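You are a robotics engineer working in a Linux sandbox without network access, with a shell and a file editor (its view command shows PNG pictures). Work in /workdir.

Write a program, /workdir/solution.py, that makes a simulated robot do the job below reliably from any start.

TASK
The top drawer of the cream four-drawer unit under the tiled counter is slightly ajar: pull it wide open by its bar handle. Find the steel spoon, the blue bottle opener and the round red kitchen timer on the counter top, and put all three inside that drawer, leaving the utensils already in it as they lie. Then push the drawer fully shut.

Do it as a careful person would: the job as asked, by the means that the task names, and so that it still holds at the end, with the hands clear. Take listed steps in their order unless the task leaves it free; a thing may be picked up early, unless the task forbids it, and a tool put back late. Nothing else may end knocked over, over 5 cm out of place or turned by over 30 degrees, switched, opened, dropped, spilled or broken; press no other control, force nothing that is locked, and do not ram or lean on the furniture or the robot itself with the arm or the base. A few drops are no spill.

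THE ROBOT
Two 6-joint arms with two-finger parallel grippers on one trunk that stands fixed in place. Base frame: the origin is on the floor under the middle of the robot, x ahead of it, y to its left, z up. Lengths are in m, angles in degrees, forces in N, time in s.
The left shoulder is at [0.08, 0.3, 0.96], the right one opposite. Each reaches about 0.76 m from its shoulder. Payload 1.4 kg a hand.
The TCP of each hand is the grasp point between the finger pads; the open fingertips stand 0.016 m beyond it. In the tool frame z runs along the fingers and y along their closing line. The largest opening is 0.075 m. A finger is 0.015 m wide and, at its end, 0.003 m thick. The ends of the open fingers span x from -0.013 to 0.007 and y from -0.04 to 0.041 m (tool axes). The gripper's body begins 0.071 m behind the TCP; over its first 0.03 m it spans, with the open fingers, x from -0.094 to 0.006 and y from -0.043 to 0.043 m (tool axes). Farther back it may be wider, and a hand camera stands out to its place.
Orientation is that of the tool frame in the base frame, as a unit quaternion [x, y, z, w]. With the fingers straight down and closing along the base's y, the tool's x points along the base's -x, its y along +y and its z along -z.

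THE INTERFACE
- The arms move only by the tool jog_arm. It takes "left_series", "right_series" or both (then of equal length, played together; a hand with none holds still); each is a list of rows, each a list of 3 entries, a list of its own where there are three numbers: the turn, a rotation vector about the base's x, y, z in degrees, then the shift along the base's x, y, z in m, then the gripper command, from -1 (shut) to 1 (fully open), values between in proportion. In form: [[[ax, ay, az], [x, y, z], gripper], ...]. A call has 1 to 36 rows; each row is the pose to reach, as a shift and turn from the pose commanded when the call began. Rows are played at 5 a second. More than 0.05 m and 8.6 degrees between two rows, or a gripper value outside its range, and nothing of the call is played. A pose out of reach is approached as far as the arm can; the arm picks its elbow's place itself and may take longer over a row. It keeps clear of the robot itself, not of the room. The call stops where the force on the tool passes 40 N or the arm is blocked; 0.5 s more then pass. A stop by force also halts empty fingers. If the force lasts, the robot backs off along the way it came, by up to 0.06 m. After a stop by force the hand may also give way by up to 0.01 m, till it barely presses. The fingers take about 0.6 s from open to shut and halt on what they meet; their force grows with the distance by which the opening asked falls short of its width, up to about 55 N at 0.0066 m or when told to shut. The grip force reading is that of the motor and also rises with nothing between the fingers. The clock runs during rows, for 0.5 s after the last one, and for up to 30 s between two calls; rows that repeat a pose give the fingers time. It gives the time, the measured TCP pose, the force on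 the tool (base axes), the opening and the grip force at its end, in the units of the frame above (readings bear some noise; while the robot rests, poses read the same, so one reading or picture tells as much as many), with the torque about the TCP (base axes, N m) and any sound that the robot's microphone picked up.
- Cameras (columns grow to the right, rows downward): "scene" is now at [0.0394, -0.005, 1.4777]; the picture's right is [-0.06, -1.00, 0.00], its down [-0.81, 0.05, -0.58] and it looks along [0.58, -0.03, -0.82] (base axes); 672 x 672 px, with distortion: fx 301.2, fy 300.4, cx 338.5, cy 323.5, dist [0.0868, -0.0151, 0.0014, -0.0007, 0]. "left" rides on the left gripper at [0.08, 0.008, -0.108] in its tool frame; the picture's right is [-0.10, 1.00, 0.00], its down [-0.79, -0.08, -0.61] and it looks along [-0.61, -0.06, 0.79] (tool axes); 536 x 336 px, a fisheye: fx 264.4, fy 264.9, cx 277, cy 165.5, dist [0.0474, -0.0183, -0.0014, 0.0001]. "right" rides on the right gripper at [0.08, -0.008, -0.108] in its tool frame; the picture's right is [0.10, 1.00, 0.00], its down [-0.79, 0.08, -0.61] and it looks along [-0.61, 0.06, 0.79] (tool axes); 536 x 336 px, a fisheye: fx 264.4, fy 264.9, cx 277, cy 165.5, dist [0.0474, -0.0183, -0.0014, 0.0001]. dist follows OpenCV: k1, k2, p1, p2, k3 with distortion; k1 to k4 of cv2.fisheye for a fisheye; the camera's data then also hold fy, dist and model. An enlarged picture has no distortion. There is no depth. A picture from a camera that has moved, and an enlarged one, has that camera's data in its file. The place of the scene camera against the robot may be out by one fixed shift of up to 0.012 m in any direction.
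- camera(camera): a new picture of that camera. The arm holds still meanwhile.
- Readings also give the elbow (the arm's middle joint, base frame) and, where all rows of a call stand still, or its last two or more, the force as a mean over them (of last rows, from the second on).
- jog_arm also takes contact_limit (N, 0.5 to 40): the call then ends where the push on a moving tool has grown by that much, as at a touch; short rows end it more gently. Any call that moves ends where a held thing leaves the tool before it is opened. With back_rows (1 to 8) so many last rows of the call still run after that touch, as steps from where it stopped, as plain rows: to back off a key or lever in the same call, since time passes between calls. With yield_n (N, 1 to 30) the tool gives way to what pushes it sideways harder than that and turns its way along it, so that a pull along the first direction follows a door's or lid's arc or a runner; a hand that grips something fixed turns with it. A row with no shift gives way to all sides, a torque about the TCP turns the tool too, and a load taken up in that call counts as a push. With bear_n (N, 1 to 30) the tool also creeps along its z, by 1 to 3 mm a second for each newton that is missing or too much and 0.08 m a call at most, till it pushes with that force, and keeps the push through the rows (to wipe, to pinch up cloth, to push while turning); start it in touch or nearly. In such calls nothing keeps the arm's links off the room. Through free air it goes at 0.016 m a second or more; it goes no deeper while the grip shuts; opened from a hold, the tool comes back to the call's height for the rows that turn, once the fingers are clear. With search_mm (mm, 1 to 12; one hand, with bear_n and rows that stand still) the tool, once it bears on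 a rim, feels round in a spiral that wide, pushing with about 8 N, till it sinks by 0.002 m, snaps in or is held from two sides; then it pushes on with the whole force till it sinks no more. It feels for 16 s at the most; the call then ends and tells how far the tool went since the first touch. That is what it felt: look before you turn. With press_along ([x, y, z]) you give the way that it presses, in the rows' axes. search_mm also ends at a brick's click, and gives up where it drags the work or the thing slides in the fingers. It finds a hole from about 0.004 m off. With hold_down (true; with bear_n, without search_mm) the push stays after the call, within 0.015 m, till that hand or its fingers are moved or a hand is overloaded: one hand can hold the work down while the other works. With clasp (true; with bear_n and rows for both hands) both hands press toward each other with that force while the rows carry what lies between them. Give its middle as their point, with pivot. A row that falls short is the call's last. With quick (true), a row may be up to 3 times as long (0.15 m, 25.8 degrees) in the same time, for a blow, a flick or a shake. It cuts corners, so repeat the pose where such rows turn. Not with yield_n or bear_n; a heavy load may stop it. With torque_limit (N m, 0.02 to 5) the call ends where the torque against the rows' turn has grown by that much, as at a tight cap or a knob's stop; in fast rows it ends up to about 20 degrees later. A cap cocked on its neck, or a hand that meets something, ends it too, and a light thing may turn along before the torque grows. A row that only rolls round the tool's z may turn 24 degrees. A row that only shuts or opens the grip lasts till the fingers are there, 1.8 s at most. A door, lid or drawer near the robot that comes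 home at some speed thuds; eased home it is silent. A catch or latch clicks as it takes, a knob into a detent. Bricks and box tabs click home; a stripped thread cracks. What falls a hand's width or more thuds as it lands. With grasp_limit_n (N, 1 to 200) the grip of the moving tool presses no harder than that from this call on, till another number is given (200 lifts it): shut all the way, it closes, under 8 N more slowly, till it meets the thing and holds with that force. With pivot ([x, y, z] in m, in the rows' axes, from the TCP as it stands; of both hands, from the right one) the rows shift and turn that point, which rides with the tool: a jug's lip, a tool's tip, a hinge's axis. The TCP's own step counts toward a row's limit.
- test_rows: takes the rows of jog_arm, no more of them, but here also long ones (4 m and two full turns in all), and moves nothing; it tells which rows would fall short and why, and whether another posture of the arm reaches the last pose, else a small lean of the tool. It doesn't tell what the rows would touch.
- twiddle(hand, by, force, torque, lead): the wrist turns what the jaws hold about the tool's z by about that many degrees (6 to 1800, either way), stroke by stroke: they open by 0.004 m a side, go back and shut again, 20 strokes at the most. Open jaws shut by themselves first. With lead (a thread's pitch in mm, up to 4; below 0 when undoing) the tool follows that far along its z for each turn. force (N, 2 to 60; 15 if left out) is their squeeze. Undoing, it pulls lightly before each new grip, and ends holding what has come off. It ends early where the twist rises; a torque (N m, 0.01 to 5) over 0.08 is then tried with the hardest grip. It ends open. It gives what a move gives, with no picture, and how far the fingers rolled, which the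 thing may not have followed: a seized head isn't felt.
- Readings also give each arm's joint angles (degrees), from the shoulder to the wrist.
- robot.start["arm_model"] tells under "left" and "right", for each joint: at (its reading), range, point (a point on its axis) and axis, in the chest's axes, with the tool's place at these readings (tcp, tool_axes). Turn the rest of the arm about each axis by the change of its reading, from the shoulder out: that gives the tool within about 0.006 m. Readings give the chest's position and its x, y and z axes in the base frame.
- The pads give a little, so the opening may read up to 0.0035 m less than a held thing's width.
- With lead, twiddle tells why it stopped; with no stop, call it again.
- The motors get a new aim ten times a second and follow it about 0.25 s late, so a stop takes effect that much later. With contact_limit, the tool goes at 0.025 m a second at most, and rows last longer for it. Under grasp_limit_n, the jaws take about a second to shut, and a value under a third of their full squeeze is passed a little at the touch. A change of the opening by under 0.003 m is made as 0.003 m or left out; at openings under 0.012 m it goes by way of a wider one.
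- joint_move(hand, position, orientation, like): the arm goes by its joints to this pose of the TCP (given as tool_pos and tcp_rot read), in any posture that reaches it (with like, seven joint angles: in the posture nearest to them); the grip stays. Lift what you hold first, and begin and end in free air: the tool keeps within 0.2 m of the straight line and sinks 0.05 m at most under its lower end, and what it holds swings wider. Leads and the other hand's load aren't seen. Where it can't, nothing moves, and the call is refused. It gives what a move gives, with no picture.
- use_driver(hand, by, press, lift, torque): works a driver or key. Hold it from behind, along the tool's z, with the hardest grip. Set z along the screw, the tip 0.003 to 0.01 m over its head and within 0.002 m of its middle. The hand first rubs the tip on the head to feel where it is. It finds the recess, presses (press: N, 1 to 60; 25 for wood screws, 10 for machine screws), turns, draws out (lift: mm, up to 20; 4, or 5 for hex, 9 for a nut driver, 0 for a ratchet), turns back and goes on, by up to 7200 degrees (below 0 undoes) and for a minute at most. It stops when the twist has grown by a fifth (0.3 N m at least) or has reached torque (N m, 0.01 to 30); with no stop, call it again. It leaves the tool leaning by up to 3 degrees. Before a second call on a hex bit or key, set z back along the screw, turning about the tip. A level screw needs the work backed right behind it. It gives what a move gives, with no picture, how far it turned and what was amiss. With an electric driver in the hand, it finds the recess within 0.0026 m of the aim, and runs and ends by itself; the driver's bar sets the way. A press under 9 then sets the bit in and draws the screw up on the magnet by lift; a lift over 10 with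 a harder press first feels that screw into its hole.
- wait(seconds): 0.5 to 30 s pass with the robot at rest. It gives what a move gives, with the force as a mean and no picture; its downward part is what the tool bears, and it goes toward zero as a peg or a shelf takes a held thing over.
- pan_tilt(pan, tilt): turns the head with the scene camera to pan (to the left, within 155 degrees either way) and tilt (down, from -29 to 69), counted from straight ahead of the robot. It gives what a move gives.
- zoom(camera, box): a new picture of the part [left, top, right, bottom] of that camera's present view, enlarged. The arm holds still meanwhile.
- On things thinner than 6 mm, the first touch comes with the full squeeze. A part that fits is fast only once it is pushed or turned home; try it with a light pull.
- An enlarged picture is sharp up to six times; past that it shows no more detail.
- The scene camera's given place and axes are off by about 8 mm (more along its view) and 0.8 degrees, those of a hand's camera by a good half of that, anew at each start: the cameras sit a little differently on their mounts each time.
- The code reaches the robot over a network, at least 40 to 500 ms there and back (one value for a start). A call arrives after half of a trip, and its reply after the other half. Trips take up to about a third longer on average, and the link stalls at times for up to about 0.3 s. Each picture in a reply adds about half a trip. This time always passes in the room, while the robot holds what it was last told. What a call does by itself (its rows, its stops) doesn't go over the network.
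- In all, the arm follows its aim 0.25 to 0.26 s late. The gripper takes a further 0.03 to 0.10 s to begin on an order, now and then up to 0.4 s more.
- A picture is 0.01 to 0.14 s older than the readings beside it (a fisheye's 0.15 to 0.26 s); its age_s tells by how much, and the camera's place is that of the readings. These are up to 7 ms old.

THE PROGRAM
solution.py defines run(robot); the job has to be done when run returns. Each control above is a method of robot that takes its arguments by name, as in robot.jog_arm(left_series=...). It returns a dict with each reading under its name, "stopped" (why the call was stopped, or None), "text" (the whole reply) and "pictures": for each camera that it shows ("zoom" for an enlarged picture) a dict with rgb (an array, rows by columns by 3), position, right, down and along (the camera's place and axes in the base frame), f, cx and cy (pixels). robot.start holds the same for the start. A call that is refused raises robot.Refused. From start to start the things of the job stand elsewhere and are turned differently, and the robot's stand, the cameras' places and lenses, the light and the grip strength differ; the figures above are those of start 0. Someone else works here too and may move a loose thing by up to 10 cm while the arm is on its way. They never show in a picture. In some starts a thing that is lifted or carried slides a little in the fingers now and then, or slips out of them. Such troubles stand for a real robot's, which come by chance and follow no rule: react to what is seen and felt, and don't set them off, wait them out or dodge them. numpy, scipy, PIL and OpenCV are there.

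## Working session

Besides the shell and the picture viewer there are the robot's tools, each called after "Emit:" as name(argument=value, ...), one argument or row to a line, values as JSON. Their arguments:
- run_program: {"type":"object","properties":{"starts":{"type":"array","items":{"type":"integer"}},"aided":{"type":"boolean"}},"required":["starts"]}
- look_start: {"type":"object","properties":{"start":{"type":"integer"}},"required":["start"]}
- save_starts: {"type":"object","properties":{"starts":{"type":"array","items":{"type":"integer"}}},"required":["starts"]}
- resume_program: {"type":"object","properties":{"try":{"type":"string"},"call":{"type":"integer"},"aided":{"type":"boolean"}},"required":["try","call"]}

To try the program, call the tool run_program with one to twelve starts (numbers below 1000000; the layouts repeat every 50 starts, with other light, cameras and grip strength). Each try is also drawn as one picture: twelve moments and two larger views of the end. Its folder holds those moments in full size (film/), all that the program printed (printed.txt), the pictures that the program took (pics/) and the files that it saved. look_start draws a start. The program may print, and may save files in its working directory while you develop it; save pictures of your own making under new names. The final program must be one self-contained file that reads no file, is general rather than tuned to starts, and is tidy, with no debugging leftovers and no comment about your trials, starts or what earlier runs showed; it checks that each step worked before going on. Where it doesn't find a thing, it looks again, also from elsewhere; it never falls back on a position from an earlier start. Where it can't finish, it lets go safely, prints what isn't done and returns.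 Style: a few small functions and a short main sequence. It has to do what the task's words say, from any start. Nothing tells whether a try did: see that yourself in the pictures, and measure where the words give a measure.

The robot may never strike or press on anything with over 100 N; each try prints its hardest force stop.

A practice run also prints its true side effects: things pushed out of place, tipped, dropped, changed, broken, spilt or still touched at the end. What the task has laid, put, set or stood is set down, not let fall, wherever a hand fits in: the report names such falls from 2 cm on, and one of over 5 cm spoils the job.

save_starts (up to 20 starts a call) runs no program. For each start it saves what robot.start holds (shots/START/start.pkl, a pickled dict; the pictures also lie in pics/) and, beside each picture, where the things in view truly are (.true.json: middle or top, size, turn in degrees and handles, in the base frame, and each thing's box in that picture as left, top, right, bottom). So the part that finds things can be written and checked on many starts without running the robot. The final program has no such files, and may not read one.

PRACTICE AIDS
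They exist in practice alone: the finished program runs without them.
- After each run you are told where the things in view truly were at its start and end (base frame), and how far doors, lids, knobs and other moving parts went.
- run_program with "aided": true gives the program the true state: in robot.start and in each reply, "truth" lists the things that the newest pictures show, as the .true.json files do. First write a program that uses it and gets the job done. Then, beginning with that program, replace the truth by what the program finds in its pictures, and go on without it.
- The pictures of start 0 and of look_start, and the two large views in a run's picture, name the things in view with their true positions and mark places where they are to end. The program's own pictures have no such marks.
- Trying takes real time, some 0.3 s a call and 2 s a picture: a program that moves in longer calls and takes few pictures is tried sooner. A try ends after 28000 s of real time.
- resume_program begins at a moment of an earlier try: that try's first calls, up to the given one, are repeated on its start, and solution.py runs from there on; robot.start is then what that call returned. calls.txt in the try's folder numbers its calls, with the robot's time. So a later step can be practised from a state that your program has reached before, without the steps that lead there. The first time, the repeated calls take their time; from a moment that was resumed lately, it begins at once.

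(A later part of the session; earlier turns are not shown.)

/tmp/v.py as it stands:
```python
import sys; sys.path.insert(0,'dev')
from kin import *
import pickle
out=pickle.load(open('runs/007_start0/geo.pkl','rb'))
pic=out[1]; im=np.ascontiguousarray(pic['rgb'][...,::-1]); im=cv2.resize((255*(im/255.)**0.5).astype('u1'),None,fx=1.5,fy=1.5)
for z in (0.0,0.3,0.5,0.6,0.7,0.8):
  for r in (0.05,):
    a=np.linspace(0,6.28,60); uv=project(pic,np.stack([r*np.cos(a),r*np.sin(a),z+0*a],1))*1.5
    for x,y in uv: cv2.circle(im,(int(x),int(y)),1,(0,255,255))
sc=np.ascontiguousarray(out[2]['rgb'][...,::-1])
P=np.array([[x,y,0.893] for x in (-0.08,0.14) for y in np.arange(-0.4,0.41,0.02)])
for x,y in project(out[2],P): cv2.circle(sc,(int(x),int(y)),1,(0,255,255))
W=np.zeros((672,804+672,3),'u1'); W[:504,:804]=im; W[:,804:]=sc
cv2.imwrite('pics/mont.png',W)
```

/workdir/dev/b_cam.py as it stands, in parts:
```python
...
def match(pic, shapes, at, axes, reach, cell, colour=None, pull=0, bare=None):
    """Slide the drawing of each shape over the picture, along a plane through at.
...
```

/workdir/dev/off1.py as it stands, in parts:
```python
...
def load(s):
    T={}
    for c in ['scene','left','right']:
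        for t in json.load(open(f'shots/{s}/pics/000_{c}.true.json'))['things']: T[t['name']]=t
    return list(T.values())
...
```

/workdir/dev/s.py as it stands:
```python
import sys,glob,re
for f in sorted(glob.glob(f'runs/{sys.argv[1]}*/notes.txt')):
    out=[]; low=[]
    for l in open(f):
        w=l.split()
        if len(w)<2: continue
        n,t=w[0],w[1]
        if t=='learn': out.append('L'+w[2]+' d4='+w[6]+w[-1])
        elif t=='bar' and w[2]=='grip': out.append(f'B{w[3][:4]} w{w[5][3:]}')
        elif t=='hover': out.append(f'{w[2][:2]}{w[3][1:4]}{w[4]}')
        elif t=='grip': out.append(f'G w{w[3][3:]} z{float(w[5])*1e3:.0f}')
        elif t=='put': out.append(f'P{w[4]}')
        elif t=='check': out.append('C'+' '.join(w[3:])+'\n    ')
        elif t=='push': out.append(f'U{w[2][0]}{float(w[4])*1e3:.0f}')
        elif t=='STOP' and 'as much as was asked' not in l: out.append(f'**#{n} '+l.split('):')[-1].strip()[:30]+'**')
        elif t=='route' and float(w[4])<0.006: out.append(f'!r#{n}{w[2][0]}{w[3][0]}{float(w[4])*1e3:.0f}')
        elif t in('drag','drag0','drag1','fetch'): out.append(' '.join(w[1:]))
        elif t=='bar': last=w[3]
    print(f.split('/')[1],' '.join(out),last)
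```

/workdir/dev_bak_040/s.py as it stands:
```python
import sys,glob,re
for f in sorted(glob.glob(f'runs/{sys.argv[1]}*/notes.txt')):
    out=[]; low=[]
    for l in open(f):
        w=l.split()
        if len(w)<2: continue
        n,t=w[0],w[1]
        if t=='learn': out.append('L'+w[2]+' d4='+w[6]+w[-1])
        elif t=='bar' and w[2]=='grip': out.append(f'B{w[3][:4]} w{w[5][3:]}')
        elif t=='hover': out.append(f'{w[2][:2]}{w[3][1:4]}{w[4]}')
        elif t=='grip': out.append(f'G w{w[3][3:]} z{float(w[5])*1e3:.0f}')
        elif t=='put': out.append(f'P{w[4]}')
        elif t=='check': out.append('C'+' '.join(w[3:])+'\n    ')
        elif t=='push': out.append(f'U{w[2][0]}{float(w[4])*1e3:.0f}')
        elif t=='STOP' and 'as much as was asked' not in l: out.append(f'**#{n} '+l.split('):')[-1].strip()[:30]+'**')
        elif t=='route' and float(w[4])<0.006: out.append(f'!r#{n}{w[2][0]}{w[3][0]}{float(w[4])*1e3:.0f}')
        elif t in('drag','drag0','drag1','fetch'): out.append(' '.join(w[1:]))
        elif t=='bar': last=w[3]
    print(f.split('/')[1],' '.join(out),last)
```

Emit:
run_program(
  starts=[157,158,159,161,162,163,164,165,166,167,168,169],
)

```text
start 157: the program ran to its end; ended at 389 s after 196 calls; force stops 0; side effects: none; picture: runs/046_start157/film.png
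truly, at the start (base frame, m): top drawer middle [0.79, -0.167, 0.772], slid to 0.05 (shut 0.0, open 0.475); bottle opener middle [0.576, -0.367, 0.912], turned 178.0 degrees; steel spoon middle [0.431, -0.503, 0.908], turned 112.0 degrees; kitchen timer middle [0.49, -0.278, 0.917], turned -119.0 degrees; hand towel middle [0.45, 0.518, 1.116], its own corners [[0.335, 0.607, 0.989], [0.539, 0.411, 0.992], [0.556, 0.433, 0.995], [0.359, 0.625, 0.999]], 7% lying open; left cupboard door middle [0.31, -0.438, 0.506], turned to 0.0 degrees (shut 0.0, open 108.0); piece of avocado middle [0.662, -0.499, 0.917], turned 165.0 degrees; piece of avocado middle [0.691, -0.461, 0.915], turned -115.0 degrees
truly, at the end (base frame, m): top drawer middle [0.825, -0.203, 0.772], slid to 0.0 (shut 0.0, open 0.475); hand towel middle [0.45, 0.518, 1.116], its own corners [[0.335, 0.607, 0.989], [0.539, 0.411, 0.992], [0.556, 0.433, 0.995], [0.359, 0.625, 0.999]], 7% lying open; blender lid middle [0.428, -0.711, 0.922], turned -135.0 degrees
truly, parts that move: top drawer slides from 0 (shut) to 475 (open) mm: 50 at the start, 0 to 435.3 on the way, 0 at the end; left cupboard door turns from 0 (shut) to 108 (open) degrees: 0 at the start, 0 to 0 on the way, 0 at the end; dial turns from 0 (shut) to 355 (open) degrees: 0 at the start, 0 to 0.4 on the way, 0.1 at the end; second drawer slides from 0 (shut) to 475 (open) mm: 0 at the start, 0 to 0 on the way, 0 at the end; kitchen scale tare button slides from 0 (shut) to 2 (open) mm: -0 at the start, -0 to -0 on the way, -0 at the end; third drawer slides from 0 (shut) to 475 (open) mm: 0 at the start, 0 to 0 on the way, 0 at the end
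Looking again, as the spoon is no longer where it was seen.
Looking again, as the bottle opener is not in the fingers.

start 158: the program ran to its end; ended at 285 s after 165 calls; force stops 0; side effects: none; picture: runs/046_start158/film.png
truly, at the start (base frame, m): top drawer middle [0.79, -0.167, 0.772], slid to 0.05 (shut 0.0, open 0.475); bottle opener middle [0.616, -0.316, 0.912], turned -61.0 degrees; steel spoon middle [0.508, -0.445, 0.908], turned -133.0 degrees; kitchen timer middle [0.496, -0.258, 0.917], turned -122.0 degrees; dial middle [0.496, -0.258, 0.948], turned to 0.0 degrees (shut 0.0, open 355.0); hand towel middle [0.45, 0.518, 1.116], its own corners [[0.335, 0.607, 0.989], [0.539, 0.411, 0.992], [0.556, 0.433, 0.995], [0.359, 0.625, 0.999]], 7% lying open; measuring cup middle [0.702, -0.306, 0.78], turned -45.0 degrees; left cupboard door middle [0.31, -0.438, 0.506], turned to 0.0 degrees (shut 0.0, open 108.0); piece of avocado middle [0.662, -0.499, 0.917], turned 165.0 degrees; piece of avocado middle [0.691, -0.461, 0.915], turned -115.0 degrees
truly, at the end (base frame, m): top drawer middle [0.825, -0.203, 0.772], slid to 0.0 (shut 0.0, open 0.475); hand towel middle [0.45, 0.518, 1.116], its own corners [[0.335, 0.607, 0.989], [0.539, 0.411, 0.992], [0.556, 0.433, 0.995], [0.359, 0.625, 0.999]], 7% lying open; blender lid middle [0.428, -0.711, 0.922], turned -135.0 degrees
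truly, parts that move: top drawer slides from 0 (shut) to 475 (open) mm: 50 at the start, -0 to 435.1 on the way, 0 at the end; dial turns from 0 (shut) to 355 (open) degrees: 0 at the start, 0 to 0.1 on the way, 0.1 at the end; left cupboard door turns from 0 (shut) to 108 (open) degrees: 0 at the start, 0 to 0 on the way, 0 at the end; second drawer slides from 0 (shut) to 475 (open) mm: 0 at the start, 0 to 0 on the way, 0 at the end; kitchen scale tare button slides from 0 (shut) to 2 (open) mm: -0 at the start, -0 to -0 on the way, -0 at the end; third drawer slides from 0 (shut) to 475 (open) mm: 0 at the start, 0 to 0 on the way, 0 at the end

start 159: the program ran to its end; ended at 306 s after 174 calls; force stops 0; side effects: none; picture: runs/046_start159/film.png
truly, at the start (base frame, m): top drawer middle [0.86, -0.097, 0.772], slid to 0.05 (shut 0.0, open 0.475); bottle opener middle [0.684, -0.274, 0.912], turned -126.0 degrees; kitchen timer middle [0.602, -0.164, 0.917], turned -145.0 degrees; dial middle [0.602, -0.164, 0.948], turned to 0.0 degrees (shut 0.0, open 355.0); hand towel middle [0.52, 0.588, 1.116], its own corners [[0.406, 0.678, 0.989], [0.609, 0.481, 0.992], [0.626, 0.504, 0.995], [0.43, 0.696, 0.999]], 7% lying open; left cupboard door middle [0.38, -0.367, 0.506], turned to 0.0 degrees (shut 0.0, open 108.0); blender lid middle [0.499, -0.64, 0.922], turned -135.0 degrees
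truly, at the end (base frame, m): top drawer middle [0.896, -0.132, 0.772], slid to 0.0 (shut 0.0, open 0.475); hand towel middle [0.52, 0.588, 1.116], its own corners [[0.406, 0.678, 0.989], [0.609, 0.481, 0.992], [0.626, 0.504, 0.995], [0.43, 0.696, 0.999]], 7% lying open; blender lid middle [0.499, -0.64, 0.922], turned -135.0 degrees
truly, parts that move: top drawer slides from 0 (shut) to 475 (open) mm: 50 at the start, 0 to 448.2 on the way, 0 at the end; dial turns from 0 (shut) to 355 (open) degrees: 0 at the start, 0 to 0 on the way, 0 at the end; left cupboard door turns from 0 (shut) to 108 (open) degrees: 0 at the start, 0 to 0 on the way, 0 at the end; second drawer slides from 0 (shut) to 475 (open) mm: 0 at the start, 0 to 0 on the way, 0 at the end; kitchen scale tare button slides from 0 (shut) to 2 (open) mm: -0 at the start, -0 to -0 on the way, -0 at the end; third drawer slides from 0 (shut) to 475 (open) mm: 0 at the start, 0 to 0 on the way, 0 at the end

start 161: the program ran to its end; ended at 279 s after 170 calls; force stops 0; side effects: none; picture: runs/046_start161/film.png
truly, at the start (base frame, m): top drawer middle [0.79, -0.167, 0.772], slid to 0.05 (shut 0.0, open 0.475); bottle opener middle [0.561, -0.293, 0.912], turned 130.0 degrees; steel spoon middle [0.415, -0.431, 0.908], turned -4.0 degrees; kitchen timer middle [0.608, -0.24, 0.917], turned -135.0 degrees; dial middle [0.608, -0.24, 0.948], turned to 0.0 degrees (shut 0.0, open 355.0); hand towel middle [0.45, 0.518, 1.116], its own corners [[0.335, 0.607, 0.989], [0.539, 0.411, 0.992], [0.556, 0.433, 0.995], [0.359, 0.625, 0.999]], 7% lying open; measuring cup middle [0.702, -0.306, 0.78], turned -45.0 degrees; left cupboard door middle [0.31, -0.438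, 0.506], turned to 0.0 degrees (shut 0.0, open 108.0); piece of avocado middle [0.662, -0.499, 0.917], turned 165.0 degrees; piece of avocado middle [0.691, -0.461, 0.915], turned -115.0 degrees
truly, at the end (base frame, m): top drawer middle [0.825, -0.203, 0.772], slid to 0.0 (shut 0.0, open 0.475); hand towel middle [0.45, 0.518, 1.116], its own corners [[0.335, 0.607, 0.989], [0.539, 0.411, 0.992], [0.556, 0.433, 0.995], [0.359, 0.625, 0.999]], 7% lying open; blender lid middle [0.428, -0.711, 0.922], turned -135.0 degrees
truly, parts that move: top drawer slides from 0 (shut) to 475 (open) mm: 50 at the start, 0 to 421.2 on the way, 0 at the end; dial turns from 0 (shut) to 355 (open) degrees: 0 at the start, 0 to 0 on the way, 0 at the end; left cupboard door turns from 0 (shut) to 108 (open) degrees: 0 at the start, 0 to 0 on the way, 0 at the end; second drawer slides from 0 (shut) to 475 (open) mm: 0 at the start, 0 to 0 on the way, 0 at the end; kitchen scale tare button slides from 0 (shut) to 2 (open) mm: -0 at the start, -0 to -0 on the way, -0 at the end; third drawer slides from 0 (shut) to 475 (open) mm: 0 at the start, 0 to 0 on the way, 0 at the end

start 162: the program ran to its end; ended at 348 s after 177 calls; force stops 0; side effects: none; picture: runs/046_start162/film.png
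truly, at the start (base frame, m): top drawer middle [0.86, -0.097, 0.772], slid to 0.05 (shut 0.0, open 0.475); bottle opener middle [0.537, -0.229, 0.912], turned 132.0 degrees; steel spoon middle [0.543, -0.436, 0.908], turned -23.0 degrees; kitchen timer middle [0.615, -0.133, 0.917], turned -9.0 degrees; dial middle [0.615, -0.133, 0.948], turned to 0.0 degrees (shut 0.0, open 355.0); hand towel middle [0.52, 0.588, 1.116], its own corners [[0.406, 0.678, 0.989], [0.609, 0.481, 0.992], [0.626, 0.504, 0.995], [0.43, 0.696, 0.999]], 7% lying open; left cupboard door middle [0.38, -0.367, 0.506], turned to 0.0 degrees (shut 0.0, open 108.0); blender lid middle [0.499, -0.64, 0.922], turned -135.0 degrees
truly, at the end (base frame, m): top drawer middle [0.896, -0.132, 0.772], slid to 0.0 (shut 0.0, open 0.475); hand towel middle [0.52, 0.588, 1.116], its own corners [[0.406, 0.678, 0.989], [0.609, 0.481, 0.992], [0.626, 0.504, 0.995], [0.43, 0.696, 0.999]], 7% lying open; blender lid middle [0.499, -0.64, 0.922], turned -135.0 degrees
truly, parts that move: top drawer slides from 0 (shut) to 475 (open) mm: 50 at the start, 0 to 454.3 on the way, 0 at the end; dial turns from 0 (shut) to 355 (open) degrees: 0 at the start, 0 to 0 on the way, 0 at the end; left cupboard door turns from 0 (shut) to 108 (open) degrees: 0 at the start, 0 to 0 on the way, 0 at the end; second drawer slides from 0 (shut) to 475 (open) mm: 0 at the start, 0 to 0 on the way, 0 at the end; kitchen scale tare button slides from 0 (shut) to 2 (open) mm: -0 at the start, -0 to -0 on the way, -0 at the end; third drawer slides from 0 (shut) to 475 (open) mm: 0 at the start, 0 to 0 on the way, 0 at the end

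start 163: the program ran to its end; ended at 288 s after 169 calls; force stops 0; side effects: none; picture: runs/046_start163/film.png
truly, at the start (base frame, m): top drawer middle [0.86, -0.167, 0.772], slid to 0.05 (shut 0.0, open 0.475); bottle opener middle [0.595, -0.412, 0.912], turned -54.0 degrees; steel spoon middle [0.428, -0.448, 0.908], turned -14.0 degrees; kitchen timer middle [0.577, -0.219, 0.917], turned 174.0 degrees; dial middle [0.577, -0.219, 0.948], turned to 0.0 degrees (shut 0.0, open 355.0); hand towel middle [0.52, 0.518, 1.116], its own corners [[0.406, 0.607, 0.989], [0.609, 0.411, 0.992], [0.626, 0.433, 0.995], [0.43, 0.625, 0.999]], 7% lying open; left cupboard door middle [0.38, -0.438, 0.506], turned to 0.0 degrees (shut 0.0, open 108.0)
truly, at the end (base frame, m): top drawer middle [0.896, -0.203, 0.772], slid to 0.0 (shut 0.0, open 0.475); hand towel middle [0.52, 0.518, 1.116], its own corners [[0.406, 0.607, 0.989], [0.609, 0.411, 0.992], [0.626, 0.433, 0.995], [0.43, 0.625, 0.999]], 7% lying open
truly, parts that move: top drawer slides from 0 (shut) to 475 (open) mm: 50 at the start, 0 to 459.4 on the way, 0 at the end; dial turns from 0 (shut) to 355 (open) degrees: 0 at the start, 0 to 0 on the way, 0 at the end; left cupboard door turns from 0 (shut) to 108 (open) degrees: 0 at the start, 0 to 0 on the way, 0 at the end; second drawer slides from 0 (shut) to 475 (open) mm: 0 at the start, 0 to 0 on the way, 0 at the end; kitchen scale tare button slides from 0 (shut) to 2 (open) mm: -0 at the start, -0 to -0 on the way, -0 at the end; third drawer slides from 0 (shut) to 475 (open) mm: 0 at the start, 0 to 0 on the way, 0 at the end

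start 164: the program ran to its end; ended at 314 s after 166 calls; force stops 0; side effects: none; picture: runs/046_start164/film.png
truly, at the start (base frame, m): top drawer middle [0.86, -0.097, 0.772], slid to 0.05 (shut 0.0, open 0.475); bottle opener middle [0.65, -0.303, 0.912], turned -91.0 degrees; steel spoon middle [0.462, -0.416, 0.908], turned 133.0 degrees; kitchen timer middle [0.625, -0.144, 0.917], turned 101.0 degrees; dial middle [0.625, -0.144, 0.948], turned to 0.0 degrees (shut 0.0, open 355.0); hand towel middle [0.52, 0.588, 1.116], its own corners [[0.406, 0.678, 0.989], [0.609, 0.481, 0.992], [0.626, 0.504, 0.995], [0.43, 0.696, 0.999]], 7% lying open; left cupboard door middle [0.38, -0.367, 0.506], turned to 0.0 degrees (shut 0.0, open 108.0); blender lid middle [0.499, -0.64, 0.922], turned -135.0 degrees
truly, at the end (base frame, m): top drawer middle [0.896, -0.132, 0.772], slid to 0.0 (shut 0.0, open 0.475); hand towel middle [0.52, 0.588, 1.116], its own corners [[0.406, 0.678, 0.989], [0.609, 0.481, 0.992], [0.626, 0.504, 0.995], [0.43, 0.696, 0.999]], 7% lying open; blender lid middle [0.499, -0.64, 0.922], turned -135.0 degrees
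truly, parts that move: top drawer slides from 0 (shut) to 475 (open) mm: 50 at the start, 0 to 454.9 on the way, 0 at the end; dial turns from 0 (shut) to 355 (open) degrees: 0 at the start, 0 to 54.4 on the way, 48.2 at the end; left cupboard door turns from 0 (shut) to 108 (open) degrees: 0 at the start, 0 to 0 on the way, 0 at the end; second drawer slides from 0 (shut) to 475 (open) mm: 0 at the start, 0 to 0 on the way, 0 at the end; kitchen scale tare button slides from 0 (shut) to 2 (open) mm: -0 at the start, -0 to -0 on the way, -0 at the end; third drawer slides from 0 (shut) to 475 (open) mm: 0 at the start, 0 to 0 on the way, 0 at the end

start 165: the program ran to its end; ended at 347 s after 198 calls; force stops 0; side effects: none; picture: runs/046_start165/film.png
truly, at the start (base frame, m): top drawer middle [0.896, -0.061, 0.772], slid to 0.05 (shut 0.0, open 0.475); bottle opener middle [0.584, -0.168, 0.912], turned -69.0 degrees; steel spoon middle [0.634, -0.375, 0.908], turned -132.0 degrees; kitchen timer middle [0.739, -0.166, 0.917], turned 68.0 degrees; left cupboard door middle [0.416, -0.332, 0.506], turned to 0.0 degrees (shut 0.0, open 108.0); hand towel middle [0.556, 0.624, 1.116], its own corners [[0.441, 0.713, 0.989], [0.645, 0.517, 0.992], [0.662, 0.539, 0.995], [0.465, 0.731, 0.999]], 7% lying open; blender lid middle [0.534, -0.605, 0.922], turned -135.0 degrees
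truly, at the end (base frame, m): top drawer middle [0.931, -0.097, 0.772], slid to -0.0 (shut 0.0, open 0.475); blender lid middle [0.534, -0.605, 0.922], turned -135.0 degrees
truly, parts that move: top drawer slides from 0 (shut) to 475 (open) mm: 50 at the start, 0 to 456.7 on the way, -0 at the end; left cupboard door turns from 0 (shut) to 108 (open) degrees: 0 at the start, 0 to 0 on the way, 0 at the end; dial turns from 0 (shut) to 355 (open) degrees: 0 at the start, 0 to 1 on the way, 0 at the end; second drawer slides from 0 (shut) to 475 (open) mm: 0 at the start, 0 to 0 on the way, 0 at the end; kitchen scale tare button slides from 0 (shut) to 2 (open) mm: -0 at the start, -0 to -0 on the way, -0 at the end; third drawer slides from 0 (shut) to 475 (open) mm: 0 at the start, 0 to 0 on the way, 0 at the end

start 166: the program ran to its end; ended at 335 s after 191 calls; force stops 0; side effects: none; picture: runs/046_start166/film.png
truly, at the start (base frame, m): top drawer middle [0.79, -0.238, 0.772], slid to 0.05 (shut 0.0, open 0.475); bottle opener middle [0.566, -0.421, 0.912], turned 111.0 degrees; steel spoon middle [0.395, -0.557, 0.908], turned -103.0 degrees; kitchen timer middle [0.508, -0.293, 0.917], turned -9.0 degrees; dial middle [0.508, -0.293, 0.948], turned to 0.0 degrees (shut 0.0, open 355.0); hand towel middle [0.45, 0.447, 1.116], its own corners [[0.335, 0.536, 0.989], [0.539, 0.34, 0.992], [0.556, 0.362, 0.995], [0.359, 0.555, 0.999]], 7% lying open; left cupboard door middle [0.31, -0.509, 0.506], turned to 0.0 degrees (shut 0.0, open 108.0); piece of avocado middle [0.662, -0.569, 0.917], turned 165.0 degrees
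truly, at the end (base frame, m): top drawer middle [0.825, -0.274, 0.772], slid to 0.0 (shut 0.0, open 0.475); hand towel middle [0.45, 0.447, 1.116], its own corners [[0.335, 0.536, 0.989], [0.539, 0.34, 0.992], [0.556, 0.362, 0.995], [0.359, 0.555, 0.999]], 7% lying open
truly, parts that move: top drawer slides from 0 (shut) to 475 (open) mm: 50 at the start, 0 to 435.3 on the way, 0 at the end; dial turns from 0 (shut) to 355 (open) degrees: 0 at the start, 0 to 0 on the way, 0 at the end; left cupboard door turns from 0 (shut) to 108 (open) degrees: 0 at the start, 0 to 0 on the way, 0 at the end; second drawer slides from 0 (shut) to 475 (open) mm: 0 at the start, 0 to 0 on the way, 0 at the end; kitchen scale tare button slides from 0 (shut) to 2 (open) mm: -0 at the start, -0 to -0 on the way, -0 at the end; third drawer slides from 0 (shut) to 475 (open) mm: 0 at the start, 0 to 0 on the way, 0 at the end
Looking again, as the bottle opener is no longer where it was seen.

start 167: the program ran to its end; ended at 318 s after 173 calls; force stops 2, the hardest at 48 N; side effects: none; picture: runs/046_start167/film.png
truly, at the start (base frame, m): top drawer middle [0.896, -0.132, 0.772], slid to 0.05 (shut 0.0, open 0.475); bottle opener middle [0.665, -0.286, 0.912], turned 134.0 degrees; steel spoon middle [0.514, -0.472, 0.908], turned 86.0 degrees; kitchen timer middle [0.679, -0.19, 0.917], turned 52.0 degrees; hand towel middle [0.556, 0.553, 1.116], its own corners [[0.441, 0.642, 0.989], [0.645, 0.446, 0.992], [0.662, 0.468, 0.995], [0.465, 0.661, 0.999]], 7% lying open; dial middle [0.679, -0.19, 0.948], turned to 0.0 degrees (shut 0.0, open 355.0); left cupboard door middle [0.416, -0.403, 0.506], turned to 0.0 degrees (shut 0.0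, open 108.0); blender lid middle [0.534, -0.675, 0.922], turned -135.0 degrees
truly, at the end (base frame, m): top drawer middle [0.931, -0.167, 0.772], slid to 0.0 (shut 0.0, open 0.475); hand towel middle [0.556, 0.553, 1.116], its own corners [[0.441, 0.642, 0.989], [0.645, 0.446, 0.992], [0.662, 0.468, 0.995], [0.465, 0.661, 0.999]], 7% lying open
truly, parts that move: top drawer slides from 0 (shut) to 475 (open) mm: 50 at the start, 0 to 458.2 on the way, 0 at the end; dial turns from 0 (shut) to 355 (open) degrees: 0 at the start, 0 to 0 on the way, 0 at the end; left cupboard door turns from 0 (shut) to 108 (open) degrees: 0 at the start, 0 to 0 on the way, 0 at the end; second drawer slides from 0 (shut) to 475 (open) mm: 0 at the start, 0 to 0 on the way, 0 at the end; kitchen scale tare button slides from 0 (shut) to 2 (open) mm: -0 at the start, -0 to -0 on the way, -0 at the end; third drawer slides from 0 (shut) to 475 (open) mm: 0 at the start, 0 to 0 on the way, 0 at the end

start 168: the program ran to its end; ended at 294 s after 162 calls; force stops 0; side effects: none; picture: runs/046_start168/film.png
truly, at the start (base frame, m): top drawer middle [0.825, -0.132, 0.772], slid to 0.05 (shut 0.0, open 0.475); bottle opener middle [0.601, -0.33, 0.912], turned 146.0 degrees; steel spoon middle [0.482, -0.38, 0.908], turned -45.0 degrees; kitchen timer middle [0.569, -0.186, 0.917], turned 41.0 degrees; dial middle [0.569, -0.186, 0.948], turned to 0.0 degrees (shut 0.0, open 355.0); hand towel middle [0.485, 0.553, 1.116], its own corners [[0.37, 0.642, 0.989], [0.574, 0.446, 0.992], [0.591, 0.468, 0.995], [0.394, 0.661, 0.999]], 7% lying open; left cupboard door middle [0.345, -0.403, 0.506], turned to 0.0 degrees (shut 0.0, open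 108.0); measuring cup middle [0.738, -0.271, 0.78], turned -45.0 degrees
truly, at the end (base frame, m): top drawer middle [0.86, -0.167, 0.772], slid to 0.0 (shut 0.0, open 0.475); kitchen timer middle [0.793, -0.387, 0.771], turned 60.0 degrees; hand towel middle [0.485, 0.553, 1.116], its own corners [[0.37, 0.642, 0.989], [0.574, 0.446, 0.992], [0.591, 0.468, 0.995], [0.394, 0.661, 0.999]], 7% lying open; blender lid middle [0.463, -0.675, 0.922], turned -135.0 degrees
truly, parts that move: top drawer slides from 0 (shut) to 475 (open) mm: 50 at the start, 0 to 451.1 on the way, 0 at the end; dial turns from 0 (shut) to 355 (open) degrees: 0 at the start, 0 to 0 on the way, 0 at the end; left cupboard door turns from 0 (shut) to 108 (open) degrees: 0 at the start, 0 to 0 on the way, 0 at the end; second drawer slides from 0 (shut) to 475 (open) mm: 0 at the start, 0 to 0 on the way, 0 at the end; kitchen scale tare button slides from 0 (shut) to 2 (open) mm: -0 at the start, -0 to -0 on the way, -0 at the end; third drawer slides from 0 (shut) to 475 (open) mm: 0 at the start, 0 to 0 on the way, 0 at the end

start 169: the program ran to its end; ended at 308 s after 166 calls; force stops 0; side effects: none; picture: runs/046_start169/film.png
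truly, at the start (base frame, m): top drawer middle [0.896, -0.132, 0.772], slid to 0.05 (shut 0.0, open 0.475); bottle opener middle [0.565, -0.286, 0.912], turned -47.0 degrees; steel spoon middle [0.505, -0.465, 0.908], turned 55.0 degrees; kitchen timer middle [0.658, -0.165, 0.917], turned 118.0 degrees; hand towel middle [0.556, 0.553, 1.116], its own corners [[0.441, 0.642, 0.989], [0.645, 0.446, 0.992], [0.662, 0.468, 0.995], [0.465, 0.661, 0.999]], 7% lying open; dial middle [0.658, -0.165, 0.948], turned to 0.0 degrees (shut 0.0, open 355.0); left cupboard door middle [0.416, -0.403, 0.506], turned to 0.0 degrees (shut 0.0, open 108.0); blender lid middle [0.534, -0.675, 0.922], turned -135.0 degrees
truly, at the end (base frame, m): top drawer middle [0.931, -0.167, 0.772], slid to 0.0 (shut 0.0, open 0.475); hand towel middle [0.556, 0.553, 1.116], its own corners [[0.441, 0.642, 0.989], [0.645, 0.446, 0.992], [0.662, 0.468, 0.995], [0.465, 0.661, 0.999]], 7% lying open
truly, parts that move: top drawer slides from 0 (shut) to 475 (open) mm: 50 at the start, 0 to 448.9 on the way, 0 at the end; dial turns from 0 (shut) to 355 (open) degrees: 0 at the start, 0 to 0 on the way, 0 at the end; left cupboard door turns from 0 (shut) to 108 (open) degrees: 0 at the start, 0 to 0 on the way, 0 at the end; second drawer slides from 0 (shut) to 475 (open) mm: 0 at the start, 0 to 0 on the way, 0 at the end; kitchen scale tare button slides from 0 (shut) to 2 (open) mm: -0 at the start, -0 to -0 on the way, -0 at the end; third drawer slides from 0 (shut) to 475 (open) mm: 0 at the start, 0 to 0 on the way, 0 at the end
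```

```bash
cd /workdir; python dev/s.py 046; cat runs/046_start164/notes.txt | cut -c1-200 | grep -v seen | tail -45
```

```text
046_start157 B0.27 w11 L6 d4=-4.0,[5,4,2,3,0,2] sp.22[-30,32,6] sp.40[-2,-4,0] sp.38[-2,-1,0] G w09 z-1 P[1,2,-1] C[116,-155] [-4,-3] 2
     bo.25[3,-2,-1] bo.38[1,0,0] G w19 z-0 **#108 the held thing left the tool; ** bo.29[2,-1,-1] bo.33[2,-3,0] G w19 z-1 P[2,3,-2] C[172,-99] [-4,2] 2
     ti.61[4,1,-2] ti.55[-1,2,1] G w61 z0 ti.26[17,-1,19] P[0,0,7] C[364,-211] [-3,7] -65
     B0.24 w11 Ul-22 Ul-23 [18,2,789]
046_start158 B0.20 w10 L6 d4=0.2,[1,3,3,1,2,0] sp.42[-14,1,1] sp.41[0,-1,0] G w08 z-5 P[1,2,5] C[180,-155] [5,-1] -6
     bo.33[13,-1,-6] bo.31[-4,0,3] G w18 z-2 P[3,6,4] C[116,-43] [2,6] -2
     ti.61[-1,-2,2] ti.65[-1,1,1] G w61 z-1 ti.25[-3,2,4] P[-1,1,7] C[116,-147] [8,5] 46
     B0.21 w11 Ul-24 Ul-24 [17,-1,789]
046_start159 B0.27 w11 L5 d4=0.2,[2,2,2,1,3] sp.42[1,0,-1] sp.44[0,1,0] G w08 z1 !r#63rs4 P[7,2,1] C[404,-163] [9,11] -3
     bo.29[-4,9,-2] bo.26[-5,-1,3] G w20 z-3 P[2,3,6] C[124,-83] [7,-1] -2
     ti.52[7,6,-7] ti.57[-2,3,2] G w61 z-4 ti.44[-6,2,1] P[3,5,0] C[148,-203] [6,11] -44
     B0.26 w10 Ul-22 Ul-22 [17,7,789]
046_start161 B0.20 w12 L6 d4=1.9,[1,1,4,2,3,2] sp.54[-9,-1,1] sp.53[1,0,0] G w07 z-4 P[1,3,0] C[164,-115] [5,2] -3
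     bo.40[0,8,3] bo.42[0,2,1] G w18 z-8 P[2,3,-1] C[116,-131] [6,0] 0
     ti.56[-6,-3,6] ti.58[-1,-1,1] G w61 z-8 ti.36[-18,2,4] P[4,1,-3] C[332,-211] [4,-8] -45
     B0.19 w11 Ul-3 Ul-2 [16,-4,789]
046_start162 B0.26 w12 L5 d4=-1.5,[5,4,0,1,1] sp.63[4,-1,-1] sp.60[3,2,0] G w07 z-0 !r#64rs-3 P[2,3,-2] C[156,-187] [-4,10] -2
     bo.32[1,-4,0] bo.31[1,0,-1] G w18 z-1 !r#102rb2 P[8,4,1] C[404,-163] [4,18] 0
     ti.57[5,1,-3] ti.51[0,1,1] G w61 z1 ti.44[-3,0,4] P[5,7,5] C[156,-91] [-1,16] -55
     B0.25 w12 Ul-22 Ul-22 [16,2,789]
046_start163 B0.16 w12 L6 d4=-0.3,[4,2,3,5,4,7] sp.67[4,0,-1] sp.57[-4,0,1] G w08 z-2 P[1,1,0] C[156,-115] [2,12] -4
     bo.44[4,5,0] bo.41[-2,1,1] G w19 z-6 !r#101rb5 P[5,8,-1] C[108,-75] [-4,20] -2
     ti.47[1,-6,0] ti.45[1,-1,0] G w61 z-5 ti.43[-11,0,4] P[0,1,-4] C[372,-211] [-6,3] -46
     B0.23 w12 Ur-7 Ur-7 [6,-8,789]
046_start164 B0.20 w12 L5 d4=0.4,[3,3,4,3,3] sp.50[-5,3,2] sp.47[0,1,0] G w07 z-6 P[3,6,-2] C[140,-163] [-1,3] -4
     bo.42[10,-3,-3] bo.41[0,2,1] G w19 z-8 P[4,2,-2] C[356,-203] [11,-1] -2
     ti.43[5,1,4] ti.43[-8,0,9] G w58 z1 ti.24[8,1,-13] P[4,8,3] C[148,-67] [-1,-11] -55
     B0.24 w12 Ul0 Ul-0 [9,-1,789]
046_start165 B0.19 w12 L3 d4=1.1,[2,3,2] sp.54[-4,1,2] sp.57[3,0,-1] G w07 z-5 !r#58rs2 P[6,2,-2] C[412,-155] [-7,12] 6
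     bo.46[5,-1,-2] bo.46[-3,0,1] G w18 z-5 P[3,5,9] C[124,-163] [0,11] -3
     fetch timer [64,0] [8,2,42] 0.002 ([556,-185,900] y316) ti.33[2,-3,0] ti.26[-1,-1,0] G w59 z1 ti.12[1,1,1] P[2,0,1] ti.58[4,-3,-3] ti.56[-1,-1,1] G w61 z-1 ti.40[-3,-1,4] P[2,4,6] C[164,-211] [-1,6] -36
     B0.22 w12 Ul-6 Ul-6 [8,3,789]
046_start166 B0.20 w12 L6 d4=-3.0,[2,1,2,2,0,1] sp.52[-7,1,1] sp.52[-4,-2,0] G w08 z-2 P[2,3,5] C[156,-51] [20,6] 0
     bo.00[33,0,-4] bo.42[2,4,1] bo.42[1,1,0] G w18 z-4 !r#111rb4 P[0,1,-2] C[108,-155] [3,-4] -2
     ti.58[1,3,-2] ti.59[-1,0,1] G w60 z-0 ti.48[0,2,7] P[2,3,7] C[164,-115] [3,1] -136
     B0.27 w11 Ur-22 Ur-22 [7,-1,789]
046_start167 B0.10 w12 L6 d4=3.6,[5,2,7,3,4,1] sp.51[6,-12,1] sp.48[3,-2,0] G w08 z-3 P[0,2,0] C[164,-203] [-2,-4] 2
     bo.31[-2,6,3] bo.32[0,1,0] G w16 z-7 P[4,7,-2] C[108,-83] [3,11] 0
     ti.58[-3,-3,7] ti.47[-3,-1,1] G w61 z5 ti.40[-4,-1,10] P[3,5,3] C[164,-75] [1,2] -35
     B0.29 w12 **#169 the force on the tool passed i** Ul0 **#170 the force on the tool passed i** Ul2 [15,-5,789]
046_start168 B0.17 w11 L6 d4=1.2,[3,1,3,3,2,2] sp.61[-11,1,3] sp.53[0,1,0] G w07 z-2 P[3,4,4] C[156,-115] [-3,3] 2
     bo.33[-4,5,2] bo.38[-1,0,0] G w18 z-4 P[4,8,2] C[108,-155] [1,6] 0
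     ti.62[-3,-4,0] ti.60[0,1,0] G w61 z-2 ti.41[-3,1,-2] P[5,5,1] C[356,-211] [-1,9] -55
     B0.20 w11 Ul-14 Ul-14 [19,-1,789]
046_start169 B0.24 w11 L5 d4=-1.0,[1,2,3,4,1] sp.60[-2,3,0] sp.64[-4,1,1] G w07 z-2 P[3,6,2] C[156,-171] [1,-5] -12
     bo.40[5,-5,-1] bo.40[1,4,-1] G w18 z-1 P[10,4,0] C[412,-163] [8,16] 0
     ti.46[6,-1,-8] ti.47[0,-1,2] G w60 z-0 ti.37[-8,1,0] P[5,6,5] C[156,-67] [0,11] -35
     B0.19 w11 Ur-21 Ur-21 [5,4,789]
68 put spoon 0.007 [3,6,-2] ([374,150,754] y195)
69 touch -0.000 [-1,-2,6]
74 check spoon [140,-163] [-1,3] -4
76 packing timer t48 l0 c27 ([453,218,754] y55) bottl t20 l25 c18 ([499,-31,754] y325)
82 hover bottl 0.426 [10,-3,-3]
87 hover bottl 0.413 [0,2,1]
89 touch -0.017 [4,1,4]
90 touch -0.000 [5,2,6]
93 touch -0.005 [6,1,6]
94 touch 0.000 [6,1,6]
95 grip bottl 0.019 [4,1,9] -0.008
97 lift bottl [0,6,26] [0.2, 0.2, -0.1]
97 route right bottl 0.013
103 touch -0.015 [400,700,700]
104 touch -0.011 [-1,0,2]
105 touch -0.001 [0,1,4]
105 put bottl 0.018 [4,2,-2] ([499,-31,754] y325)
106 touch -0.000 [-2,-1,6]
111 check bottl [356,-203] [11,-1] -2
113 packing timer t48 l0 c27 ([453,218,754] y55)
119 hand right 0.317 [-3,1,-4]
119 hover timer 0.432 [5,1,4]
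123 hand right 0.292 [-4,1,-5]
123 hover timer 0.433 [-8,0,9]
123 fetch2 0.596
125 grip timer 0.058 [-2,0,0] 0.001
127 lift timer [-11,0,30] [-0.2, 0.5, -0.1]
127 route right timer 0.023
131 hover timer 0.247 [8,1,-13]
131 route right timer 0.033
135 touch -0.014 [0,1,2]
136 touch -0.010 [1,1,1]
137 touch -0.000 [-2,-3,4]
137 put timer 0.058 [4,8,3] ([448,212,754] y55)
138 touch 0.001 [-3,-3,4]
143 check timer [148,-67] [-1,-11] -55
147 hand left 0.261 [-11,0,10]
153 bar grip 0.240 [4,-8,2] 0.012 [-4,-7,1]
155 slid 0.050 0.054 0.011 [-14,6,2]
159 bar 0.668 [-43,-2,789]
162 STOP jog_arm stopped in row 20 (left hand): the force on the tool changed by as much as was asked; the 
162 push left True 0.000 0.212
163 STOP jog_arm stopped in row 3 (left hand): the force on the tool changed by as much as was asked; the c
163 push left True -0.000 0.713
166 bar 0.473 [9,-1,789]
```

View /workdir/runs/046_start164/film.png

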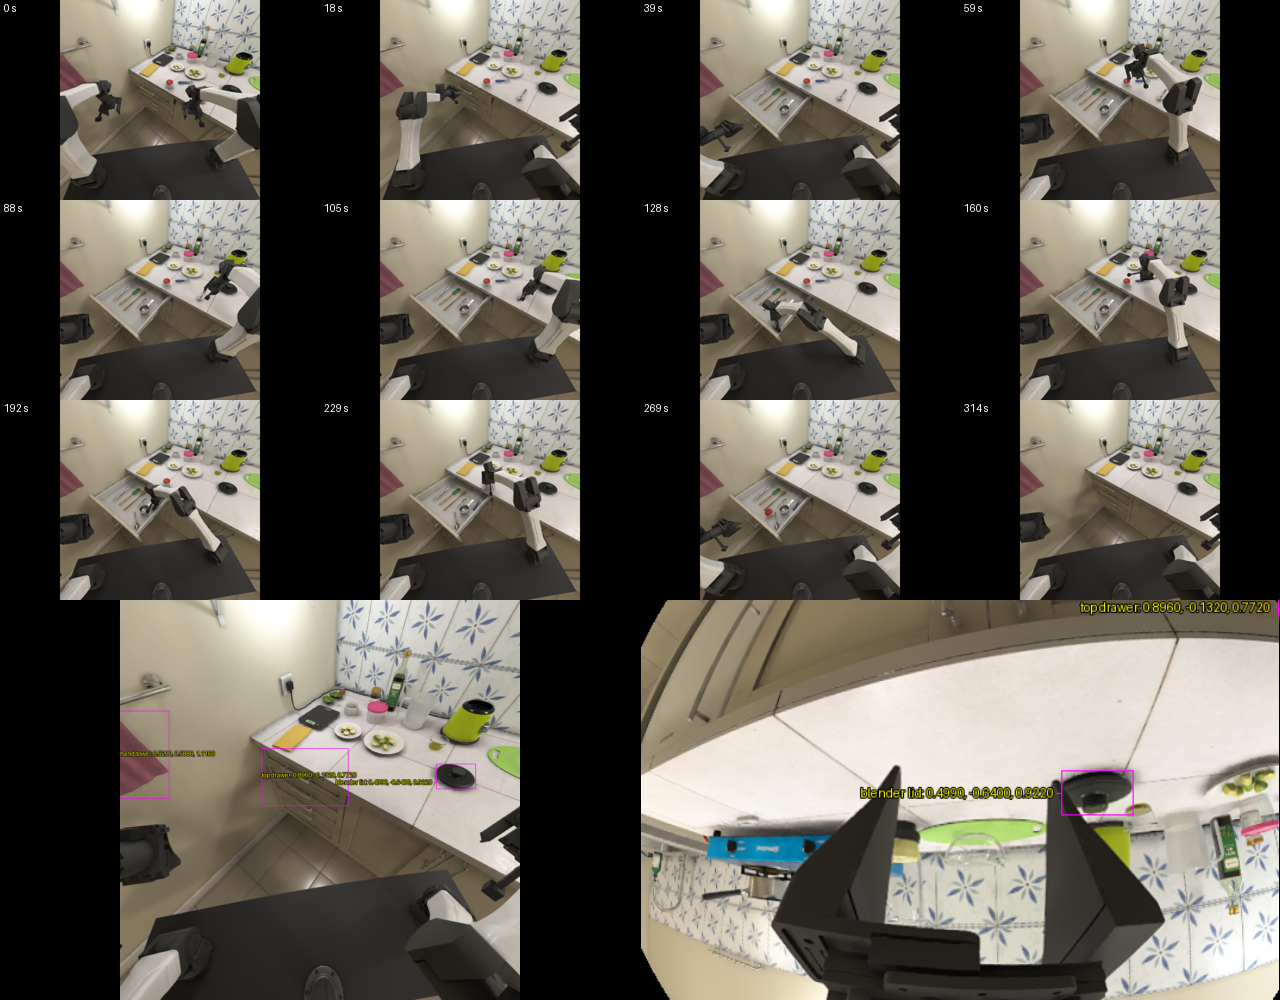

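```bash
cd /workdir; cat dev/v.py; python dev/v.py 046_start164 ti; ls runs/046_start164/pics | tail -20
```

```text
# usage: v.py run n1 n2 ... | hover | all
exec(open('dev/lib.py').read())
ims=[]
for n,L in logs(sys.argv[1]):
    for e in L:
        if str(e['n']) in sys.argv[2:] or ('hover' in sys.argv and 'kind' in e) or e.get('kind','--')[:2] in sys.argv[2:]:
            im=e['pic']['rgb'].copy(); t=f"{n[4:]} #{e['n']}"
            for pic,parts,fit in e.get('draw',[]): draw(im,pic,parts); t+=f' {fit:.2f}'
            ims.append(label(im,t))
tile(ims,3,scale=0.8 if ims[0].shape[0]>400 else 1)
135_zoom.json
135_zoom.png
136_zoom.json
136_zoom.png
137_zoom.json
137_zoom.png
144_right.json
144_right.png
148_right.json
148_right.png
157_right.json
157_right.png
171_zoom.json
171_zoom.png
176_left.json
176_left.png
189_zoom.json
189_zoom.png
197_zoom.json
197_zoom.png
```

View /workdir/pics/mont.png

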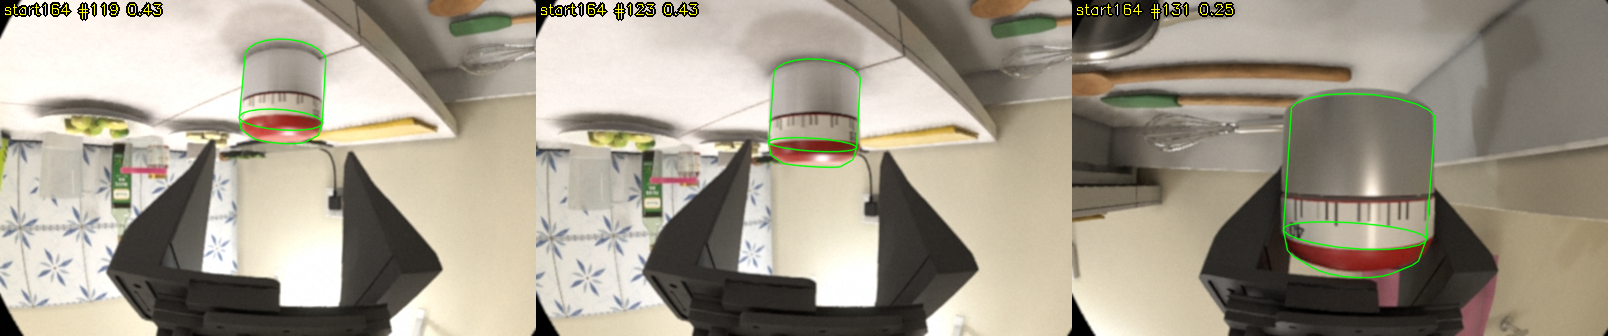

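```bash
cd /workdir; cat > dev/tw.py <<'EOF'
import glob,re,sys,numpy as np,collections
rows=[]
for d in sorted(glob.glob('runs/0[34]*')):
    try: L=open(d+'/notes.txt').read().split('\n')
    except: continue
    if int(d[5:8])<int(sys.argv[1]): continue
    tilt=None; far=False; hov=[]
    for i,l in enumerate(L):
        m=re.search(r'packing.*timer t(-?\d+)',l)
        if m: tilt=int(m[1]); hov=[]
        m=re.match(r'\d+ hover timer ([\d.]+) (\S+)',l)
        if m: hov.append(m[2])
        m=re.match(r'\d+ grip timer ([\d.]+) (\S+) (\S+)',l)
        if m:
            nxt=[x for x in L[i+1:i+8] if 'hover timer' in x]
            rows.append((float(m[1]),d[5:],tilt,hov[:2],m[2],m[3],nxt[0].split()[-2:] if nxt else None))
print(collections.Counter(r[0] for r in rows))
for r in sorted(rows,key=lambda r:r[0]):
    if r[0]<0.0595: print(*r)
# in-hand shift in horizontal/vertical terms
A=[]
for r in rows:
    if r[6] and float(r[6][0])>0.2 and r[2]<=48:
        x,y,z=eval(r[6][1]); t=np.radians(r[2]); A.append((r[0],r[2],-x*np.cos(t)+z*np.sin(t),-x*np.sin(t)-z*np.cos(t)))
A=np.array(A); print(len(A)); print(np.percentile(A[:,2:],[2,10,50,90,98],axis=0).round(1))
print(collections.Counter(A[:,1].tolist()))
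EOF
python dev/tw.py 36
```

```text
Counter({0.061: 55, 0.06: 18, 0.059: 16, 0.058: 2})
0.058 037_start103 44 ['[-30,10,8]', '[-5,0,14]'] [-7,-3,-4] 0.008 ['0.125', '[-5,2,14]']
0.058 046_start164 48 ['[5,1,4]', '[-8,0,9]'] [-2,0,0] 0.001 ['0.247', '[8,1,-13]']
0.059 037_start81 32 ['[-2,-9,3]', '[0,-2,-1]'] [-3,3,1] 0.001 ['0.482', '[1,1,1]']
0.059 040_start132 None ['[-2,4,-12]', '[0,1,1]'] [-2,1,0] 0.002 ['0.108', '[4,0,-10]']
0.059 040_start132 None ['[-2,4,-12]', '[0,1,1]'] [-1,0,1] 0.000 ['0.156', '[5,0,-9]']
0.059 040_start132 None ['[-2,4,-12]', '[0,1,1]'] [-1,1,0] 0.001 ['0.158', '[0,-1,-6]']
0.059 040_start132 None ['[-2,4,-12]', '[0,1,1]'] [4,1,3] -0.004 ['0.060', '[-2,0,-14]']
0.059 040_start132 None ['[-2,4,-12]', '[0,1,1]'] [-1,0,0] 0.001 ['0.167', '[1,-1,-6]']
0.059 040_start132 None ['[-2,4,-12]', '[0,1,1]'] [3,0,2] -0.004 ['0.108', '[-4,0,-9]']
0.059 040_start152 None ['[-1,-2,10]', '[-2,-1,2]'] [4,0,2] -0.005 ['0.021', '[-18,4,17]']
0.059 041_start132 None ['[-3,3,-13]', '[0,2,1]'] [-2,1,-1] 0.002 ['0.112', '[9,0,-6]']
0.059 041_start132 None ['[-3,3,-13]', '[0,2,1]'] [-1,1,0] 0.001 ['0.123', '[6,1,-8]']
0.059 041_start132 None ['[-3,3,-13]', '[0,2,1]'] [0,1,0] 0.000 ['0.121', '[5,0,-9]']
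0.059 041_start152 None ['[-5,-5,8]', '[-1,0,3]'] [-1,0,1] 0.001 ['0.134', '[1,1,1]']
0.059 041_start152 None ['[-5,-5,8]', '[-1,0,3]'] [7,1,2] -0.007 ['0.043', '[-6,1,-5]']
0.059 041_start152 None ['[-5,-5,8]', '[-1,0,3]'] [1,-1,0] -0.000 ['0.124', '[-1,0,-1]']
0.059 045_start152 64 ['[-5,-7,9]', '[-1,1,3]'] [8,0,4] -0.008 ['0.012', '[-30,0,20]']
0.059 046_start165 64 ['[2,-3,0]', '[-1,-1,0]'] [-2,0,1] 0.001 ['0.123', '[1,1,1]']
62
[[-8.  -7.6]
 [ 0.8 -6. ]
 [ 8.6 -0.6]
 [16.   5.9]
 [22.   9.2]]
Counter({40.0: 11, 36.0: 10, 44.0: 8, 24.0: 8, 32.0: 6, 20.0: 6, 28.0: 5, 16.0: 4, 48.0: 4})
```

```bash
cd /workdir; cat dev/ed.py; python - <<'EOF'
import json,glob,numpy as np
for s in range(38):
    f=sorted(glob.glob(f'shots/{s}/pics/*.true.json')+glob.glob(f'shots/{s}/*.true.json'))
    T={}
    for x in f:
        j=json.load(open(x))
        it=j if isinstance(j,list) else j.get('things',j)
        for t in (it if isinstance(it,list) else [dict(name=k,**v) for k,v in it.items()]):
            T[t['name']]=t
    t=T.get('kitchen timer')
    if t:
        m=np.array(t['middle']); print(s,m.round(3),'R %.3f L %.3f'%(np.hypot(m[0]-.06,m[1]+.3),np.hypot(m[0]-.06,m[1]-.3)), np.round(T['top drawer']['middle'],3) if 'top drawer' in T else '')
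    else: print(s,'-')
EOF
ls -d runs/*start{10,60,110,160}
```

```text
def sub(f,a,b):
    s=open(f).read(); assert s.count(a)==1,(f,a,s.count(a)); open(f,'w').write(s.replace(a,b))
def redef(f,name,new):
    import re
    s=open(f).read(); m=re.search(r'^def '+name+r'\(.*?(?=^\S|\Z)',s,re.S|re.M) if False else None
    L=s.split('\n'); i=[n for n,l in enumerate(L) if l.startswith('def '+name+'(')]; assert len(i)==1,name; i=i[0]
    j=i+1
    while j<len(L) and (not L[j] or L[j][0]==' '): j+=1
    while not L[j-1]: j-=1
    L[i:j]=new.strip('\n').split('\n'); open(f,'w').write('\n'.join(L))
A,B,C,D,E=('dev/a_core.py','dev/b_cam.py','dev/c_plan.py','dev/d_arm.py','dev/e_job.py')
runs/018_start110
runs/023_start60
runs/024_start60
runs/025_start60
runs/028_start10
runs/028_start110
runs/030_start110
runs/031_start110Traceback (most recent call last):
  File "<stdin>", line 12, in <module>
KeyError: 'middle'
ls: cannot access 'runs/*start160': No such file or directory
```

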